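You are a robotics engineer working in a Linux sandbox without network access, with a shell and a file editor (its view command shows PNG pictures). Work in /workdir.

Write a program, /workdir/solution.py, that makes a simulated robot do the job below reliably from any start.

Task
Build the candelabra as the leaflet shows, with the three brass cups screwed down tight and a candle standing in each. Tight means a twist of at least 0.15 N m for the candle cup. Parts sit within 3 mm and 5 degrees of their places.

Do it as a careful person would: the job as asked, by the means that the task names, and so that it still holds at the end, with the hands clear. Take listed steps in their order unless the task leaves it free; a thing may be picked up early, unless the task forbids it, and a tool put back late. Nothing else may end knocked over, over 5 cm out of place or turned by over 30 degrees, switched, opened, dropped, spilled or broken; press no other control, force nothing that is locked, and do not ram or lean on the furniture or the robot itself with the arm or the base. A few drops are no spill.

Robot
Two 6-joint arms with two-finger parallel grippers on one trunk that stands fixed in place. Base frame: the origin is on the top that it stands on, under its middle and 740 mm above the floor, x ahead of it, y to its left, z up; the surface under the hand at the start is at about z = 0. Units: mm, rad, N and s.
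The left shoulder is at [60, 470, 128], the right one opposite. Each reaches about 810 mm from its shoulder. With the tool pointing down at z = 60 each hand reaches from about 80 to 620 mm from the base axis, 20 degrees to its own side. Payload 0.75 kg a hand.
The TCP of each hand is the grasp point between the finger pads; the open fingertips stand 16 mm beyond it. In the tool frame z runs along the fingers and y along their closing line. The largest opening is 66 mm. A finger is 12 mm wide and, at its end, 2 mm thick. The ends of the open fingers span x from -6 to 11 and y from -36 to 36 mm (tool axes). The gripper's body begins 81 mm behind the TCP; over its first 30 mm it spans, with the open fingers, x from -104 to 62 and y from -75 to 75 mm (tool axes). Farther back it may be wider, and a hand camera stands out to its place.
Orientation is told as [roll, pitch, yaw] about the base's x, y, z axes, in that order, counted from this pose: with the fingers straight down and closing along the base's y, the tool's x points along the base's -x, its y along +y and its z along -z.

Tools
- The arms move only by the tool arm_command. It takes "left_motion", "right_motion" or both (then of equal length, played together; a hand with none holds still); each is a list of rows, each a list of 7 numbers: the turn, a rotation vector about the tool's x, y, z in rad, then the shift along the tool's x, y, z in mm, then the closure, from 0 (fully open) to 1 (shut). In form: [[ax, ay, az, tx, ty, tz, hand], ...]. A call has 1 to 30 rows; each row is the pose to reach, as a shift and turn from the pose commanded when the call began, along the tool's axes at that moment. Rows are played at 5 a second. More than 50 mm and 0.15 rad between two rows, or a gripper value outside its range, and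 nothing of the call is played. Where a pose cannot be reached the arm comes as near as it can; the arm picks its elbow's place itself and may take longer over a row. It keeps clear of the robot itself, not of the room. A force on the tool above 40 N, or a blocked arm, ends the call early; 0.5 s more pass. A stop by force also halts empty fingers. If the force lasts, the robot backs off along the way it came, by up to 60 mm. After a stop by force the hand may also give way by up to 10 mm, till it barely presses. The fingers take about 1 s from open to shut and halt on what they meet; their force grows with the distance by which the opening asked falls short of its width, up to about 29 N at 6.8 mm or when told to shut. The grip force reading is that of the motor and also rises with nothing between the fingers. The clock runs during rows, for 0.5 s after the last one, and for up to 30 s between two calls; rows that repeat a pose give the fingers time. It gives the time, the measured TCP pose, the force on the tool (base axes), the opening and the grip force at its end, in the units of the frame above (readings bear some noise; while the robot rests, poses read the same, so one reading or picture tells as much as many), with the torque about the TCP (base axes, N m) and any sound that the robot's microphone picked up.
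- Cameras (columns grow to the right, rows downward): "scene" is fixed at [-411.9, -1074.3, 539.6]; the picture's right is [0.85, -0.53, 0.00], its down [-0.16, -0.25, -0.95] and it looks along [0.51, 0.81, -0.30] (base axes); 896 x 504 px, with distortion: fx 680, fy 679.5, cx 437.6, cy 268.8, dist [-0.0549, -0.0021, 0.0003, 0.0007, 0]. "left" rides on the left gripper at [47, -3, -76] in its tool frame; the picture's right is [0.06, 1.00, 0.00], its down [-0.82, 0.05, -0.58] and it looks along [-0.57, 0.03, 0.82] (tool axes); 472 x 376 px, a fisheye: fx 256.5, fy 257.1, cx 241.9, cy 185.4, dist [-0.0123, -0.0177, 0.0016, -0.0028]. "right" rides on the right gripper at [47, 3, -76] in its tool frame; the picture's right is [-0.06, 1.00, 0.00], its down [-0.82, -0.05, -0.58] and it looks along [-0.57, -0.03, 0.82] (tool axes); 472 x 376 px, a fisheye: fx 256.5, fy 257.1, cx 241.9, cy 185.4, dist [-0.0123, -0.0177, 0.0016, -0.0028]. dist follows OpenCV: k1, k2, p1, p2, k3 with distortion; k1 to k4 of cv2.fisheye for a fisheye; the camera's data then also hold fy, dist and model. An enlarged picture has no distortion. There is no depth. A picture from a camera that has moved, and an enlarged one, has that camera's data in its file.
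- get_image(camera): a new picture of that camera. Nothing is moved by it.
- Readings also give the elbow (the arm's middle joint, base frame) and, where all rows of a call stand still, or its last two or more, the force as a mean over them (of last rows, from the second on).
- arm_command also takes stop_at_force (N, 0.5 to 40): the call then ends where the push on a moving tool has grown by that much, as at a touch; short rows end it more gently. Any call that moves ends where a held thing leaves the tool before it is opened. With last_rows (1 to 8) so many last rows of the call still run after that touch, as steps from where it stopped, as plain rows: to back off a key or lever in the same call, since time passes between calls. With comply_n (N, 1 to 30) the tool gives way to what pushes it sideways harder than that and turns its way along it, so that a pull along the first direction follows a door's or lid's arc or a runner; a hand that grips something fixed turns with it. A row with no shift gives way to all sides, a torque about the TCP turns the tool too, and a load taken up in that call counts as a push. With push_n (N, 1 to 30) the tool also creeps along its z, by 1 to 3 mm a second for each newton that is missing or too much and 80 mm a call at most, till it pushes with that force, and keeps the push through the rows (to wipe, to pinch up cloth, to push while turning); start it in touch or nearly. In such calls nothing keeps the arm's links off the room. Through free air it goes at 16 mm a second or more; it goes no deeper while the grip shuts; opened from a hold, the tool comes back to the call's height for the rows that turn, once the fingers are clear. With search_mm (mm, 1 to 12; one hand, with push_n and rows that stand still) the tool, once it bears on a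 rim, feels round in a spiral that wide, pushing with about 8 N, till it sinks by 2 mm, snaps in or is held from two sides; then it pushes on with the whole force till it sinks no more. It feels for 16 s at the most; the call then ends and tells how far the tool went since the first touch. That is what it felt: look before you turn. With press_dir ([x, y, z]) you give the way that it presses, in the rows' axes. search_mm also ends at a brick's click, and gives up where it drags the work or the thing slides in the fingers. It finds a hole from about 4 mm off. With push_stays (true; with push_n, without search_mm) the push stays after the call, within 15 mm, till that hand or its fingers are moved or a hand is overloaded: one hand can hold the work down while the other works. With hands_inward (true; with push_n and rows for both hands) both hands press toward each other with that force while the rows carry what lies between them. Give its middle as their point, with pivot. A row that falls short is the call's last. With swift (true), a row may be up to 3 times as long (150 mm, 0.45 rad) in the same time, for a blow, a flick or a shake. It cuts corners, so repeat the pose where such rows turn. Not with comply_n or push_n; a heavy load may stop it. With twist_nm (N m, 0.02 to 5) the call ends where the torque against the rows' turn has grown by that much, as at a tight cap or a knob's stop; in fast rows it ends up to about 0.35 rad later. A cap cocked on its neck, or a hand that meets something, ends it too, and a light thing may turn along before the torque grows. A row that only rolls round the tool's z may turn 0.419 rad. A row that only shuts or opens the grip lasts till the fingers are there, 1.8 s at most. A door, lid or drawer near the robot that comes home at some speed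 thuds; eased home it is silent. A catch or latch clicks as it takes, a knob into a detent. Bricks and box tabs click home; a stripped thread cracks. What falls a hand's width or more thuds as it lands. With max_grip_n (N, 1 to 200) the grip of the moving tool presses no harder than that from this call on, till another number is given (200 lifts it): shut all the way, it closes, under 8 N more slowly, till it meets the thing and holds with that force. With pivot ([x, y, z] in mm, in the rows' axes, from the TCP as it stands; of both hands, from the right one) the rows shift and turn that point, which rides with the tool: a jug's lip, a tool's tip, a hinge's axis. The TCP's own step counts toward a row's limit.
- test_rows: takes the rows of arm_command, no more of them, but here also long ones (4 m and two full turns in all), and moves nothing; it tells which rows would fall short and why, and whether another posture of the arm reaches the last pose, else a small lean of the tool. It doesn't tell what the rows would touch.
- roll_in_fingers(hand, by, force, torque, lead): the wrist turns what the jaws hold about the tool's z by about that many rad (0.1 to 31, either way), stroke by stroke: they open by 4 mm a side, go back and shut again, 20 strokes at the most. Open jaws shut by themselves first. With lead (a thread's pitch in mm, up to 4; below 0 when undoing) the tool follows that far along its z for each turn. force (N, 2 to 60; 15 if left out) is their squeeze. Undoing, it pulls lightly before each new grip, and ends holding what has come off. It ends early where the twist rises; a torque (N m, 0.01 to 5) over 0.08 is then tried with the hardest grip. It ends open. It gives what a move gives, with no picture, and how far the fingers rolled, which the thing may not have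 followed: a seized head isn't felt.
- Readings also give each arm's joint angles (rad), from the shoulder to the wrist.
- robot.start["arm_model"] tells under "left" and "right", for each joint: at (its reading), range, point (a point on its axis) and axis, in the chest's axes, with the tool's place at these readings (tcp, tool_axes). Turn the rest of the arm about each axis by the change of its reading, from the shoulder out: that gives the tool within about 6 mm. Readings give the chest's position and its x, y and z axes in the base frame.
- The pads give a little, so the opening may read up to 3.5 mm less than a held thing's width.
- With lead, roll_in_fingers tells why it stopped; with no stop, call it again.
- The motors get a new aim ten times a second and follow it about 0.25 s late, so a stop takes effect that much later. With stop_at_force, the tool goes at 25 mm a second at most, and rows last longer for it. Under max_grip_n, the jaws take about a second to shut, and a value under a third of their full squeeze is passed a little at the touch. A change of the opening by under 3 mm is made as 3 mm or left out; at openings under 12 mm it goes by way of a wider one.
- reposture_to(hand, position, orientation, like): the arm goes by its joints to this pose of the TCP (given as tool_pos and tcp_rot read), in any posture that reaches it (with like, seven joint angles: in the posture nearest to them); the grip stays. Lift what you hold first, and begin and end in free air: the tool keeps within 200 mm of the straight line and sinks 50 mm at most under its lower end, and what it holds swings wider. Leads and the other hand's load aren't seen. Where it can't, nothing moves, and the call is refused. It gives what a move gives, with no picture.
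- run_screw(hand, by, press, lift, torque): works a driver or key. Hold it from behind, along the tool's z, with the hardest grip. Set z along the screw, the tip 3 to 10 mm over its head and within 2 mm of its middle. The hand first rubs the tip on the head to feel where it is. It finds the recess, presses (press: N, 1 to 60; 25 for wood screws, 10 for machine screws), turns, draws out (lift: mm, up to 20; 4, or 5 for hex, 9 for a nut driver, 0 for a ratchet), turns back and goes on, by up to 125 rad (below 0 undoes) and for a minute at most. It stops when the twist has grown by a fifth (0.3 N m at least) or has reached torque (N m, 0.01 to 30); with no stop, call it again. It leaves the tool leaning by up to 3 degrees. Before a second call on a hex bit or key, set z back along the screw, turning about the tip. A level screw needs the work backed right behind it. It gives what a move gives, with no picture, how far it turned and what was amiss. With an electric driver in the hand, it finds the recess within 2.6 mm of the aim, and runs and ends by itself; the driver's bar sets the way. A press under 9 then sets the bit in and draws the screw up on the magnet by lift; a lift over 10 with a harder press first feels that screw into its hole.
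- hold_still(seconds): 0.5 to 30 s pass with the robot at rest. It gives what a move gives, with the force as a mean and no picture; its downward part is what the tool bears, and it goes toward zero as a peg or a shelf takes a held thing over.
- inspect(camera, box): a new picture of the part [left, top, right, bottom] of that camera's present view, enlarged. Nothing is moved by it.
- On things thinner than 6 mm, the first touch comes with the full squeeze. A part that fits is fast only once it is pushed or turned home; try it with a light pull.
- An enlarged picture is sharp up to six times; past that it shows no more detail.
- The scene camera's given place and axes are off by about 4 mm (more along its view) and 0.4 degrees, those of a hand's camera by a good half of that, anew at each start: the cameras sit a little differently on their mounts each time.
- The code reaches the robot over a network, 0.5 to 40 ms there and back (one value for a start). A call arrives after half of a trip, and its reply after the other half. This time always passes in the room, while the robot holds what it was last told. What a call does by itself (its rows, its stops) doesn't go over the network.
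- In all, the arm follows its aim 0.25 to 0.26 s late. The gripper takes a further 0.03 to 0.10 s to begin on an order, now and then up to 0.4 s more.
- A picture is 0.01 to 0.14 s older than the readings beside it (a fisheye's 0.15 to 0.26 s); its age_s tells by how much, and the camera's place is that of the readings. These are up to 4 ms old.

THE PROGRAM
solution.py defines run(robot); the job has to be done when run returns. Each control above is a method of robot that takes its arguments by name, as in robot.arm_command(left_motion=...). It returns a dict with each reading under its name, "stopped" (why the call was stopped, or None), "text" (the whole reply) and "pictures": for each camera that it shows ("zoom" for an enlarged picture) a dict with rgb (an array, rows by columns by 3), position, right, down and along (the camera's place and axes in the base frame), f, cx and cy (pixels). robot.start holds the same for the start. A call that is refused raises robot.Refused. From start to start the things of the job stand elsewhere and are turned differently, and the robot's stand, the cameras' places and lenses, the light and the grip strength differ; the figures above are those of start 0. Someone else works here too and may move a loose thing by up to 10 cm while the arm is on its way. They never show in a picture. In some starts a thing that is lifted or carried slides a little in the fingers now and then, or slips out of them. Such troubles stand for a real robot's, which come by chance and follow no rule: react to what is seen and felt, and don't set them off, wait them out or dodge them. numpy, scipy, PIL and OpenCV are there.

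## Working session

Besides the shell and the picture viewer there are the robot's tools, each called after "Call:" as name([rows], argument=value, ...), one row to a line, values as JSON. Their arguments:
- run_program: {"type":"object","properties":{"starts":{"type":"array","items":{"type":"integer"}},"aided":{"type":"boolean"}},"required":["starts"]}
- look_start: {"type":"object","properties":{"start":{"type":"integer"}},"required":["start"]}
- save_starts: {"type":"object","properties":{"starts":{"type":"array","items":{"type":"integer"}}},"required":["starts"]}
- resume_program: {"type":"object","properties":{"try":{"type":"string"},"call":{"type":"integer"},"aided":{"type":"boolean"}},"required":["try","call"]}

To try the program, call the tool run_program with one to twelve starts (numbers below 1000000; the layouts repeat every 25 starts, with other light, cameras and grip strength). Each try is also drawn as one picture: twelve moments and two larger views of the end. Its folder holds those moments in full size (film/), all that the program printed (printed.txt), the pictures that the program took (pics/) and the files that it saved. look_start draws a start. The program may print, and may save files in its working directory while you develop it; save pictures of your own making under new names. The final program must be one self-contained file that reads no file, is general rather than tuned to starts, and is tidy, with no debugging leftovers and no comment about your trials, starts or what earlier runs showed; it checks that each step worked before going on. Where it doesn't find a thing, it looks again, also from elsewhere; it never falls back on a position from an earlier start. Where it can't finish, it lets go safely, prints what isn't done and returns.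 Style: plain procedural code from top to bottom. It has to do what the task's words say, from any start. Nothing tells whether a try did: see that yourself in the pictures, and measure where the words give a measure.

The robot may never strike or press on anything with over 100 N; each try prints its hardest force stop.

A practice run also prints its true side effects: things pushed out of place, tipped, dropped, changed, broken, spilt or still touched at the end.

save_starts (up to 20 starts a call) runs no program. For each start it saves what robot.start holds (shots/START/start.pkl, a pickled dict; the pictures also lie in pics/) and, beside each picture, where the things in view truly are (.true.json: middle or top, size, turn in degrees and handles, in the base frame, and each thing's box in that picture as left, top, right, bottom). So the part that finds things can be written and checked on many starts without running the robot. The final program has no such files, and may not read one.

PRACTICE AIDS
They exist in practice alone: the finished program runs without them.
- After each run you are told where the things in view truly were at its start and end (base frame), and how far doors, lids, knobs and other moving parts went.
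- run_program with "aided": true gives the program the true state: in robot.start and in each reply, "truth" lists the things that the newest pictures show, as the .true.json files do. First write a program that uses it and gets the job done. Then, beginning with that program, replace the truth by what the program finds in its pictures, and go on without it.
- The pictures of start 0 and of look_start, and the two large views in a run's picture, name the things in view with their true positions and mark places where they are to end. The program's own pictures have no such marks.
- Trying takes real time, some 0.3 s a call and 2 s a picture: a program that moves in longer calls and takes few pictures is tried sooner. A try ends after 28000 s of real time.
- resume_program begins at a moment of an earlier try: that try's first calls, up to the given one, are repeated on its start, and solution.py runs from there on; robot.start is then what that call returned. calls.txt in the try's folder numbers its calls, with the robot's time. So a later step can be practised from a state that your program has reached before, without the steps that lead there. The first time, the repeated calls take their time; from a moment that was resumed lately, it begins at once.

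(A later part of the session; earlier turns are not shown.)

```bash
cd /workdir; ls; ls dev; cat dev/build.sh; wc -l dev/p?.py dev/dbg.py dev/x1.py; cat dev/dbg.py; cat dev/sum.sh
```

```text
__pycache__
dev
pics
runs
shots
solution.py
start0
__pycache__
a.png
an1.pkl
an1.py
an2.py
an2_10.pkl
an2_10.png
an2_15.pkl
an2_15.png
an2_22.pkl
an2_22.png
an2_3.pkl
an2_3.png
an3.py
an4.py
an5.py
an6.py
an7.py
b.png
build.sh
dbg.py
exp1.py
exp2.py
exp3.py
exp4.py
exp5.py
geo.py
lib0.py
m0.png
m12.png
m18.png
m24.png
m6.png
mont.py
p1.py
p1_old.py
p2.py
p3.py
p4.py
p5.py
p5_old.py
p6.py
p6_old.py
plot.py
prof.pkl
prof.py
prof2.py
sum.sh
t1.py
tab.py
tab.txt
twide.py
vis0.py
x1.py
x2.py
x3.py
x4.py
#!/bin/bash
# build.sh X : development build with dev/X.py as the job
cd /workdir; cat dev/p1.py dev/p2.py dev/p3.py dev/p4.py dev/p5.py $(ls dev/p6.py 2>/dev/null) dev/dbg.py dev/$1.py > solution.py; python3 -m py_compile solution.py
  145 dev/p1.py
  212 dev/p2.py
  285 dev/p3.py
  278 dev/p4.py
  126 dev/p5.py
  362 dev/p6.py
  108 dev/dbg.py
   67 dev/x1.py
 1583 total


# ---------------------------------------------------------------- DEV
import pickle
np.set_printoptions(precision=1, suppress=True, linewidth=200)
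LOG = open('log.txt', 'w', buffering=1)


def log(*a):
    print(*a, file=LOG)


DEV = dict(n=0, wide=[], follow=[], views=[], pics=True, truth=None, t=0, calls=0, last=0)
NAMES = {'candelabra foot': ('foot', 83), 'china stem': ('stem', 37.5), 'brass collar': ('collar', 7), 'brass arm': ('arm', 2), 'drip pan': ('pan', 6.5), 'candle cup': ('cup', 18), 'dinner candle': ('candle', 70)}


def truth_of(thing):
    place, axes = pose_of(thing)
    best = None
    for t in DEV['truth'] or []:
        if NAMES.get(t['name'], (0,))[0] == thing['kind']:
            d = place + axes[:, 2] * NAMES[t['name']][1] - t['centre']
            if best is None or np.linalg.norm(d) < np.linalg.norm(best[0]):
                best = d, t
    return '' if best is None else f" err{best[0]} true{best[1]['centre']} tilt{best[1].get('tilt')} yaw{best[1].get('yaw')}"


def trace(what, *a):
    if what == 'note':
        log(f"[{DEV['t']:.0f}]", *a)
    if what == 'sent':
        hand, reply = a
        DEV['t'] = reply['t']
        DEV.setdefault('keys', set(reply))
        if any('mean' not in k for k in set(reply) - DEV['keys']):
            log('SOUND', {k: reply[k] for k in set(reply) - DEV['keys'] if k not in ('truth', 'pictures')})
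        if reply['stopped'] or not reply['text'].startswith('t:'):
            log(f"[{DEV['t']:.0f}] !!", reply['stopped'], '|', reply['text'].split('t: ')[0][:400])
    if what == 'follow':
        hand, goal, cmd, way, touching = a
        DEV['follow'].append((hand['side'], DEV['t'], goal, cmd, way, hand['joints'].copy(), touching, len(carried(hand))))
    if what == 'wide':
        hand, picture, station = a
        DEV['wide'].append(dict(side=hand['side'], tint=hand['tint'], camera=pose_of(hand['camera']), station=station, truth=DEV['truth'],
                                pic=dict(f=picture['f'], cx=picture['cx'], cy=picture['cy'], png=cv2.imencode('.png', picture['rgb'])[1])))
    if what == 'see':
        hand, thing, picture, found, good = a
        DEV['n'] += 1
        place, axes = pose_of(thing)
        s = f"[{DEV['t']:.0f}]  see#{DEV['n']} {hand['side'][0]} {thing['kind']} {'ok' if good else 'NO'}"
        if found:
            s += f" q{found['quality']:.2f} s{found['surprise']:.0f} sh{found['share']:.1f} mv{found['move'][:3]}{np.degrees(found['move'][3:])} d{np.linalg.norm(found['place']):.0f}"
        log(s + truth_of(thing))
        if picture and DEV['pics']:
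            im = picture['rgb'].copy()
            im[~picture['clear']] = im[~picture['clear']] // 2 + np.uint8([0, 0, 40])
            for u, h in zip(found['at'], found['hits']) if found else ():
                cv2.circle(im, tuple(np.int32(u * 16)), 14, (0, 255, 0) if h > .5 else (255, 0, 0), -1, cv2.LINE_AA, 4)
            cv2.imwrite(f"v{DEV['n']:03d}.jpg", im[::-1, ::-1, ::-1])
            if found:
                DEV['views'].append(dict(n=DEV['n'], kind=thing['kind'], side=hand['side'], held=thing['on'] is hand, good=good, tint=hand['tint'], sunk=thing['sunk'],
                                         pic=dict(f=picture['f'], cx=picture['cx'], cy=picture['cy'], png=cv2.imencode('.png', picture['rgb'])[1]),
                                         place=found['place'] - found['axes'] @ found['point'], axes=found['axes'], quality=found['quality'],
                                         others=[(o['kind'], *relative(o, hand['camera'])[:2]) for o in things if o is not thing]))


class Spy:
    def __init__(self, robot):
        self.robot, self.start, self.Refused = robot, robot.start, robot.Refused
        DEV['truth'] = robot.start.get('truth')

    def __getattr__(self, name):
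        def call(**k):
            r = getattr(self.robot, name)(**k)
            DEV['calls'] += 1
            DEV['last'] = r.get('t')
            if r.get('truth'):
                DEV['truth'] = r['truth']
            return r
        return call


def dev_save():
    pickle.dump(dict(follow=DEV['follow'], views=DEV['views'], wide=DEV['wide']), open('dev.pkl', 'wb'))
    for side, hand in hands.items():
        log(side, 'offsets', hand['error'][:6] * 1e3, hand['error'][12:], 'cam', hand['camera']['place'] - hand['mount'][0])
    for thing in things:
        place, axes = pose_of(thing)
        log(thing['kind'], place, np.degrees(axes[:2, 2]))


def checkpoint(label):
    state['robot'].hold_still(seconds=0.5)
    log(f"=== {label}: call {DEV['calls']} t {DEV['last']}")
    pickle.dump((label, {k: v for k, v in state.items() if k != 'robot'}, hands, things, DEV['calls'], DEV['truth']), open(f"ck_{DEV['last']:.1f}.pkl", 'wb'))


def restore(robot):
    import glob
    import os
    if robot.start['t'] < 1:
        return None
    path = max(glob.glob(f"/workdir/runs/*/ck_{robot.start['t']:.1f}.pkl"), key=os.path.getmtime)
    label, s, h, t, DEV['calls'], truth = pickle.load(open(path, 'rb'))
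    state.update(s, robot=Spy(robot)); hands.update(h); things[:] = t
    DEV['truth'] = truth
    log('restored', path, label)
    return label
#!/bin/bash
# short digest of runs
for d in "$@"; do echo "## $d"; grep "===\|!!\|NO q\|felt\|RETRY\|TROUBLE\|SOUND\|Error\|Stuck" $d/log.txt | grep -v "torque grew\|^    " | sed 's/ mv\[.*true/ true/; s/; the commanded pose is now the measured one//' | cut -c1-130 | awk '/===/{printf "%s%s ", $2, $6; next}{print}'; echo; grep "^\[.*\] gap" $d/log.txt | awk '{printf "%s ", $4}'; echo; done
```

```bash
cd /workdir; cat dev/p1.py dev/p2.py
```

```text
import time

import cv2
import numpy as np
from scipy.spatial.transform import Rotation

UP = np.array([0.0, 0.0, 1.0])

# ---------------------------------------------------------------- the kit's shapes

# Sections of the turned parts in mm. A row: radius, height, the line seen at that corner, the outline of
# the side that follows (0 none, 1 any contrast, 2 china on a warmer ground) and that side's colour
# (0 unseen, 1 brass, 2 china, 3 blue).
SECTIONS = {
    'foot': [(0, 0, 0, 0, 0), (62, 0, 1, 1, 1), (62, 6.3, 1, 1, 1), (59.9, 7.5, 2, 2, 2), (58.1, 12.5, 0, 2, 2),
             (55.7, 18, 0, 2, 2), (48.2, 23.4, 0, 2, 2), (40.1, 28.2, 0, 2, 2), (30, 31.8, 0, 2, 2),
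             (18, 34, 0, 0, 2), (4, 34, 0, 0, 0), (0, 34, 0, 0, 0)],
    'rod': [(0, 34, 0, 0, 0), (4, 34, 1, 1, 0), (4, 153.4, 1, 0, 0), (3.95, 153.5, 0, 1, 0), (3.95, 163.4, 0, 1, 0),
            (3, 166, 1, 0, 0), (0, 166, 0, 0, 0)],
    'stem': [(4.8, 2, 0, 0, 0), (5.7, 0, 0, 0, 0), (17, 0, 1, 1, 2), (17, 4.1, 1, 1, 2), (13, 8, 0, 2, 2),
             (17.4, 13.3, 0, 2, 2), (22.2, 20.5, 0, 2, 2), (24.8, 27.2, 0, 2, 2), (26.1, 36, 0, 2, 2),
             (24.8, 44.7, 0, 2, 2), (21.3, 51.9, 0, 2, 2), (16.3, 57.8, 0, 2, 2), (11.9, 62.2, 0, 1, 2),
             (11.9, 69.9, 0, 1, 2), (13.9, 72, 1, 1, 2), (14, 75, 1, 0, 2), (6, 75, 1, 0, 0), (4.8, 73, 0, 0, 0)],
    'collar': [(4.8, 2, 0, 0, 0), (5.5, 0, 0, 0, 0), (11, 0, 1, 1, 1), (14, 3, 1, 1, 1), (14, 11, 1, 1, 1),
               (11, 14, 1, 0, 1), (5.6, 14, 1, 0, 0), (4.8, 12, 0, 0, 0)],
    'hub': [(4.8, 2, 0, 0, 0), (5.5, 0, 0, 0, 0), (11, 0, 1, 1, 1), (13, 2, 1, 1, 1), (13, 28, 1, 1, 1),
            (11, 30, 1, 0, 1), (5.5, 30, 1, 0, 0), (4.6, 28.8, 1, 0, 0)],
    'stud': [(0, -12, 0, 0, 0), (5, -12, 1, 1, 1), (11, -4, 1, 1, 1), (11, 0, 1, 0, 1), (3.95, 0, 1, 1, 1),
             (3.95, 10.3, 0, 1, 1), (3, 13, 1, 0, 1), (0, 13, 0, 0, 0)],
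    'tube': [(0, -5.5, 0, 0, 0), (4, -5.5, 0, 0, 0), (4, -5, 0, 0, 0), (4, -4.9, 0, 1, 1), (4, 4.9, 0, 0, 0),
             (4, 5.5, 0, 0, 0), (0, 5.5, 0, 0, 0)],
    'pan': [(4.6, 0, 0, 0, 0), (13.3, 0, 1, 1, 0), (13.9, 2.4, 0, 1, 0), (24.6, 5.8, 0, 1, 3), (26, 7.3, 0, 1, 3),
            (26, 13, 1, 0, 3), (24, 13, 1, 0, 3), (22.5, 8.4, 1, 0, 2), (13, 5.6, 0, 0, 2), (4.6, 5.4, 1, 0, 0)],
    'cup': [(3.4, 9, 0, 0, 0), (3.4, 0, 0, 0, 0), (8.5, 0, 1, 1, 1), (8.5, 2.5, 0, 1, 1), (7.6, 5, 0, 1, 1),
            (7.6, 9, 0, 1, 1), (14, 13.4, 1, 1, 1), (14, 32, 0, 1, 1), (15, 33, 1, 1, 1), (15, 36, 1, 0, 1),
            (12.4, 36, 1, 0, 1), (10.7, 34, 1, 0, 1), (10.7, 15.2, 1, 0, 1), (0, 15, 0, 0, 0), (0, 9, 0, 0, 0)],
    'candle': [(0, 0, 0, 0, 0), (9.9, 0, 1, 1, 3), (10.5, 1.8, 0, 1, 3), (10.5, 117.7, 0, 1, 3), (8.1, 132.9, 0, 1, 3),
               (3, 140, 1, 0, 3), (0, 140, 0, 0, 0)],
}
# The middle line of a branch of the brass arm (out from the hub, height), and the seats of its studs.
BRANCH = np.array([(13, 14.5), (24, 16.4), (33.3, 12.4), (41.9, 2), (49.8, -9.3), (58.6, -17.6), (67.7, -20.4),
                   (78.2, -17), (86.3, -9.5), (90, 1)])
STUDS = np.array([(90.0, 0, 14), (-90.0, 0, 14)])


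def turn(vector):
    return Rotation.from_rotvec(vector).as_matrix()


def turn_of(matrix):
    return Rotation.from_matrix(matrix).as_rotvec()


def unit(v):
    return v / np.maximum(np.linalg.norm(v, axis=-1, keepdims=True), 1e-9)


def skew(v):
    return np.array([[0, -v[2], v[1]], [v[2], 0, -v[0]], [-v[1], v[0], 0]])


def make_shape(section):
    """A section with its sides' directions, and its solid both as a mask of 8 cells a mm and as a stack of discs."""
    rows = np.array(section, float)
    low = rows[:, 1].min() - 1
    mask = np.zeros((int((rows[:, 1].max() + 2 - low) * 8), int((rows[:, 0].max() + 2) * 8)), np.uint8)
    cv2.fillPoly(mask, [np.int32(np.round((rows[:, :2] - [0, low]) * 128))], 1, shift=4)
    mask = cv2.erode(mask, np.ones((5, 5), np.uint8), borderType=cv2.BORDER_REPLICATE)
    side = np.roll(rows[:, :2], -1, 0) - rows[:, :2]
    slabs = [(max(r, r + dr), z, z + dz) for (r, z), (dr, dz) in zip(rows[:, :2], side) if dz > 0.9]
    return dict(rows=rows, side=side, normal=unit(side[:, ::-1] * [1, -1]), mask=mask > 0, low=low, slabs=slabs,
                middle=UP * (rows[:, 1].max() + rows[:, 1].min()) / 2,
                radius=np.hypot(rows[:, 0].max(), np.ptp(rows[:, 1]) / 2))


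def make_parts(kind):
    """The turned shapes that a thing consists of, each with its place and axes in the thing."""
    if kind != 'arm':
        return [(make_shape(SECTIONS[name]), np.zeros(3), np.eye(3)) for name in ([kind, 'rod'] if kind == 'foot' else [kind])]
    hub, stud, tube = (make_shape(SECTIONS[name]) for name in ('hub', 'stud', 'tube'))
    parts = [(hub, np.zeros(3), np.eye(3))] + [(stud, seat, np.eye(3)) for seat in STUDS]
    for sign in (1, -1):
        for (x, z), (dx, dz) in zip((BRANCH[1:] + BRANCH[:-1]) / 2, np.diff(BRANCH, axis=0)):
            parts.append((tube, np.array([sign * x, 0, z]), turn([0, np.arctan2(sign * dx, dz), 0])))
    return parts


PARTS = {kind: make_parts(kind) for kind in ('foot', 'stem', 'collar', 'arm', 'pan', 'cup', 'candle')}


def hidden(shape, points, eye):
    """Which points the shape hides from the eye (all in the shape's frame)."""
    ray = unit(eye - points)
    near = ((shape['middle'] - points) * ray).sum(1)
    half = shape['radius'] ** 2 - ((shape['middle'] - points) ** 2).sum(1) + near ** 2
    result = np.zeros(len(points), bool)
    k = np.flatnonzero((half > 0) & (near > -shape['radius']))
    first = np.maximum(near[k] - np.sqrt(half[k]), 0.3)
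    last = np.clip(near[k] + np.sqrt(half[k]), first, np.linalg.norm(eye - points[k], axis=1))
    steps = first[:, None] + (last - first)[:, None] * np.linspace(0, 1, int(min(90, 3 * shape['radius'])))
    x, y, z = (points[k, i, None] + ray[k, i, None] * steps for i in range(3))
    mask = shape['mask']
    column = np.minimum((np.hypot(x, y) * 8 + 0.5).astype(int), mask.shape[1] - 1)
    row = np.clip(((z - shape['low']) * 8 + 0.5).astype(int), 0, mask.shape[0] - 1)
    result[k] = mask[row, column].any(1)
    return result


def outline(shape, eye, step):
    """Samples of a shape as the eye sees it. A row: point, tangent, outward normal, kind (1, 2: an edge; below 0: a colour)."""
    rows, side, normal = shape['rows'], shape['side'], shape['normal']
    far, bearing = np.hypot(eye[0], eye[1]), np.arctan2(eye[1], eye[0])
    found = []

    def add(i, part, angle, along_side, kind, outward):
        part, angle = np.broadcast_arrays(part, angle)
        c, s, one = np.cos(angle), np.sin(angle), np.ones(len(angle))
        r, z = (rows[i, :2] + side[i] * part[:, None]).T
        tangent = [side[i, 0] * c, side[i, 0] * s, side[i, 1] * one] if along_side else [-s, c, 0 * one]
        found.append(np.c_[r * c, r * s, z, *tangent, outward[0] * c, outward[0] * s, outward[1] * one, kind * one])

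    def facing(i, angle):
        return normal[i, 0] * (far * np.cos(angle - bearing) - rows[i, 0]) + normal[i, 1] * (eye[2] - rows[i, 1]) > 0

    for i, (r, z, line, edge, colour) in enumerate(rows):
        length = np.hypot(*side[i])
        if r > 0:
            count = int(max(12, 2 * np.pi * r / step))
            angle = bearing + (np.arange(count) + 0.5) * 2 * np.pi / count
            before, after = facing(i - 1, angle), facing(i, angle)
            kind = line or edge or rows[i - 1, 3]
            convex = normal[i - 1] @ side[i] < 0
            if kind:
                add(i, 0.0, angle[((before != after) & convex) | (before & after & (line > 0))], False, kind, normal[i - 1] + normal[i])
        if edge and abs(normal[i, 0]) > 1e-3 and length > 0.4 * step:
            cosine = (r - normal[i, 1] * (eye[2] - z) / normal[i, 0]) / max(far, 1e-6)
            count = max(1, round(length / step))
            for sign in (1, -1) if abs(cosine) < 1 else ():
                add(i, (np.arange(count) + 0.5) / count, bearing + sign * np.arccos(cosine), True, edge, normal[i])
        count = int(length * np.pi * (2 * r + side[i, 0]) / (3 * step) ** 2) if colour else 0
        if count:
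            part, angle = (np.arange(count) + 0.5) / count, np.arange(count) * 2.4
            front = facing(i, angle)
            add(i, part[front], angle[front], False, -colour, normal[i])
    return np.vstack(found)


# ---------------------------------------------------------------- the arms' geometry

SHOULDERS = {'left': np.array([60.0, 470, 128]), 'right': np.array([60.0, -470, 128])}
MIRRORS = {'left': np.array([-1, 1, 1, -1, 1, -1]), 'right': np.ones(6)}
ELBOW, FOREARM, WRIST = np.array([59.55, 0, 300]), 300.0, 199.72
LOWEST = np.array([-2.95, -1.75, 0.1, -2.95, -1.75, -2.95])
HIGHEST = np.array([2.95, 1.18, 2.9, 2.95, 2.14, 2.95])
DOWN = np.diag([-1.0, 1, -1])


def about_y(angle):
    c, s = np.cos(angle), np.sin(angle)
    return np.array([[c, 0, s], [0, 1, 0], [-s, 0, c]])


def about_z(angle):
    c, s = np.cos(angle), np.sin(angle)
    return np.array([[c, -s, 0], [s, c, 0], [0, 0, 1]])


def chain(side, q):
    """The tool's place and axes at joint angles q, and a point on each joint's axis and that axis."""
    upper = about_z(q[0]) @ about_y(q[1])
    fore = upper @ about_y(q[2])
    palm = fore @ about_z(q[3]) @ about_y(q[4])
    shoulder = SHOULDERS[side]
    elbow = shoulder + upper @ ELBOW
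    wrist = elbow + fore[:, 2] * FOREARM
    return (wrist + palm[:, 2] * WRIST, palm @ about_z(q[5]), np.array([shoulder, shoulder, elbow, wrist, wrist, wrist]),
            np.array([UP, upper[:, 1], fore[:, 1], fore[:, 2], palm[:, 1], palm[:, 2]]))


def solve(side, place, axes, near):
    """The joint angles for a tool pose, with the wrist bent as at near; None where it is out of reach."""
    wrist = place - WRIST * axes[:, 2] - SHOULDERS[side]
    upper, crank = np.linalg.norm(ELBOW), np.arctan2(ELBOW[0], ELBOW[2])
    cosine = (wrist @ wrist - upper ** 2 - FOREARM ** 2) / (2 * upper * FOREARM)
    if abs(cosine) > 1:
        return None
    bend = np.arccos(cosine)
    waist = np.arctan2(wrist[1], wrist[0])
    lift = np.arctan2(np.hypot(*wrist[:2]), wrist[2]) - np.arctan2(FOREARM * np.sin(bend), upper + FOREARM * cosine) - crank
    m = (about_z(waist) @ about_y(lift + bend + crank)).T @ axes
    both = [np.array([waist, lift, bend + crank, np.arctan2(s * m[1, 2], s * m[0, 2]), s * np.arccos(np.clip(m[2, 2], -1, 1)),
                      np.arctan2(s * m[2, 1], -s * m[2, 0])]) for s in (1, -1)]
    return min(both, key=lambda q: np.abs(q - near)[3:5].sum())


# ---------------------------------------------------------------- what the robot believes

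# One Kalman filter holds every uncertain quantity: for each hand its joints' offsets (fixed ones and
# ones that wander with the posture) and the shift of its base, and the pose of each camera and thing
# in the frame of whatever carries it (a hand, another thing or the table).
state = {}
hands = {}
things = []
WANDER = 0.0015


def enlist(entry, sigmas):
    size = len(state['cov'])
    state['cov'] = np.pad(state['cov'], (0, len(sigmas)))
    entry['at'] = slice(size, size + len(sigmas))
    state['cov'][entry['at'], entry['at']] = np.diag(np.square(sigmas))
    state['entries'].append(entry)
    return entry


def true_joints(hand, q):
    return q + hand['error'][:6] + hand['error'][6:12]


def lever(place, axes):
    """Maps a small shift and turn of a frame at place, given along axes, to a twist about the base's origin."""
    return np.block([[axes, skew(place) @ axes], [np.zeros((3, 3)), axes]])


def pose_of(frame):
    """A frame's place and axes in the base frame."""
    if frame is None:
        return np.zeros(3), np.eye(3)
    if 'joints' in frame:
        place, axes = chain(frame['side'], true_joints(frame, frame['joints']))[:2]
        return place + frame['error'][12:], axes
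    place, axes = pose_of(frame['on'])
    return place + axes @ frame['place'], axes @ frame['axes']


def slopes_of(frame):
    """How a frame's pose depends on the filter's quantities."""
    if frame is None:
        return np.zeros((6, len(state['cov'])))
    if 'joints' in frame:
        points, axes = chain(frame['side'], true_joints(frame, frame['joints']))[2:]
        twists = np.r_[np.cross(points + frame['error'][12:], axes).T, axes.T]
        slopes = slopes_of(None)
        slopes[:, frame['at']] = np.c_[twists, twists, np.eye(6, 3)]
        return slopes
    slopes = slopes_of(frame['on'])
    slopes[:, frame['at']] += lever(pose_of(frame)[0], pose_of(frame['on'])[1])
    return slopes


def relative(frame, other, point=np.zeros(3)):
    """A point of frame and frame's axes as seen from other, with their slopes."""
    (place, axes), (origin, view) = pose_of(frame), pose_of(other)
    place = place + axes @ point
    slopes = np.linalg.solve(lever(place, view), slopes_of(frame) - slopes_of(other))
    return view.T @ (place - origin), view.T @ axes, slopes


def amend(change):
    for entry in state['entries']:
        step = change[entry['at']]
        if 'joints' in entry:
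            entry['error'] = entry['error'] + step
        else:
            entry['place'], entry['axes'] = entry['place'] + step[:3], turn(step[3:]) @ entry['axes']


def learn(frame, other, point, place, axes, weights, extra=0.0):
    """Takes in that frame's point and axes were found at place and axes as seen from other; weights whiten that."""
    total, carry = np.zeros(len(state['cov'])), np.eye(len(state['cov']))
    for _ in range(3):
        now, now_axes, slopes = relative(frame, other, point)
        slopes = weights @ slopes @ carry
        miss = weights @ np.r_[place - now, turn_of(axes @ now_axes.T)] + extra + slopes @ total
        spread = state['cov'] @ slopes.T
        gain = np.linalg.solve(slopes @ spread + np.eye(len(weights)), spread.T).T
        amend(gain @ miss - total)
        total = gain @ miss
        for at in (entry['at'].start for entry in state['entries'] if entry.get('on', entry) is None):
            carry[at:at + 3, at + 3:at + 6] = -skew(total[at:at + 3])
    cov = carry @ (state['cov'] - gain @ spread.T) @ carry.T
    state['cov'] = (cov + cov.T) / 2


def loosen(thing, sigmas, axes=np.eye(3), about=None):
    """Allows for an unseen shift and turn of a thing, along axes and about a point in the frame of what carries it."""
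    spread = lever(np.zeros(3) if about is None else about - thing['place'], axes) * sigmas
    state['cov'][thing['at'], thing['at']] += spread @ spread.T


def settle(thing, on, place, axes, sigmas):
    """Says anew where a thing is, forgetting what was known of it."""
    thing.update(on=on, place=np.array(place, float), axes=axes)
    state['cov'][thing['at']] = 0
    state['cov'][:, thing['at']] = 0
    loosen(thing, sigmas)


def hand_over(thing, on):
    """From now on the thing moves with another carrier."""
    place, axes, slopes = relative(thing, on)
    change = np.eye(len(state['cov']))
    change[thing['at']] = slopes
    state['cov'] = change @ state['cov'] @ change.T
    thing.update(on=on, place=place, axes=axes)


def new_thing(kind):
    return enlist(dict(kind=kind, on=None, place=np.zeros(3), axes=np.eye(3), sunk=-99, fitted=False), [1.0] * 6)


def known(thing):
    return any(other is thing for other in things)


def note_joints(hand, q):
    keep = np.exp(-np.linalg.norm(q - hand['joints']) / 0.6 - 0.003)
    wander = np.arange(hand['at'].start + 6, hand['at'].start + 12)
    state['cov'][wander] *= keep
    state['cov'][:, wander] *= keep
    state['cov'][wander, wander] += WANDER ** 2 * (1 - keep ** 2)
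    hand['error'][6:12] *= keep
    hand['joints'] = q


def read_pose(reply, side):
    return np.array(reply[side + '_tool_pos']), Rotation.from_euler('xyz', reply[side + '_tcp_rot']).as_matrix() @ DOWN


def read_joints(reply, side):
    return np.array(reply[side + '_joint angles'])[[0, 1, 3, 4, 5, 6]] * MIRRORS[side]


def camera_axes(picture):
    return np.array([picture['right'], picture['down'], picture['along']], float).T


def white_balance(rgb):
    """The factors that give the table's wood its usual colour."""
    red, green, blue = rgb.reshape(-1, 3).T.astype(float)
    wood = (red > 70) & (red < 245) & (blue < 0.75 * red)
    return np.array([1, 0.725, 0.47]) / [np.median(part[wood] / red[wood]) for part in (red, green, blue)]


def begin(robot):
    state.clear()
    state.update(robot=robot, cov=np.zeros((0, 0)), entries=[], fixtures=[])
    things.clear()
    for side in SHOULDERS:
        place, axes = read_pose(robot.start, side)
        picture = robot.start['pictures'][side]
        hand = hands[side] = dict(side=side, joints=read_joints(robot.start, side), error=np.zeros(15), lens=picture,
                                  mount=(axes.T @ (picture['position'] - place), axes.T @ camera_axes(picture)),
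                                  tint=white_balance(picture['rgb']), aim=(place + 6 * UP, axes), closure=0.0,
                                  gap=robot.start[side + '_finger_gap'], reply=robot.start)
        enlist(hand, [0.035, 0.012, 0.015, 0.08, 0.03, 0.05] + [WANDER] * 6 + [4.0, 4.0, 2.5])
        hand['camera'] = enlist(dict(on=hand, place=hand['mount'][0], axes=hand['mount'][1]), [1.8] * 3 + [0.004] * 3)
```

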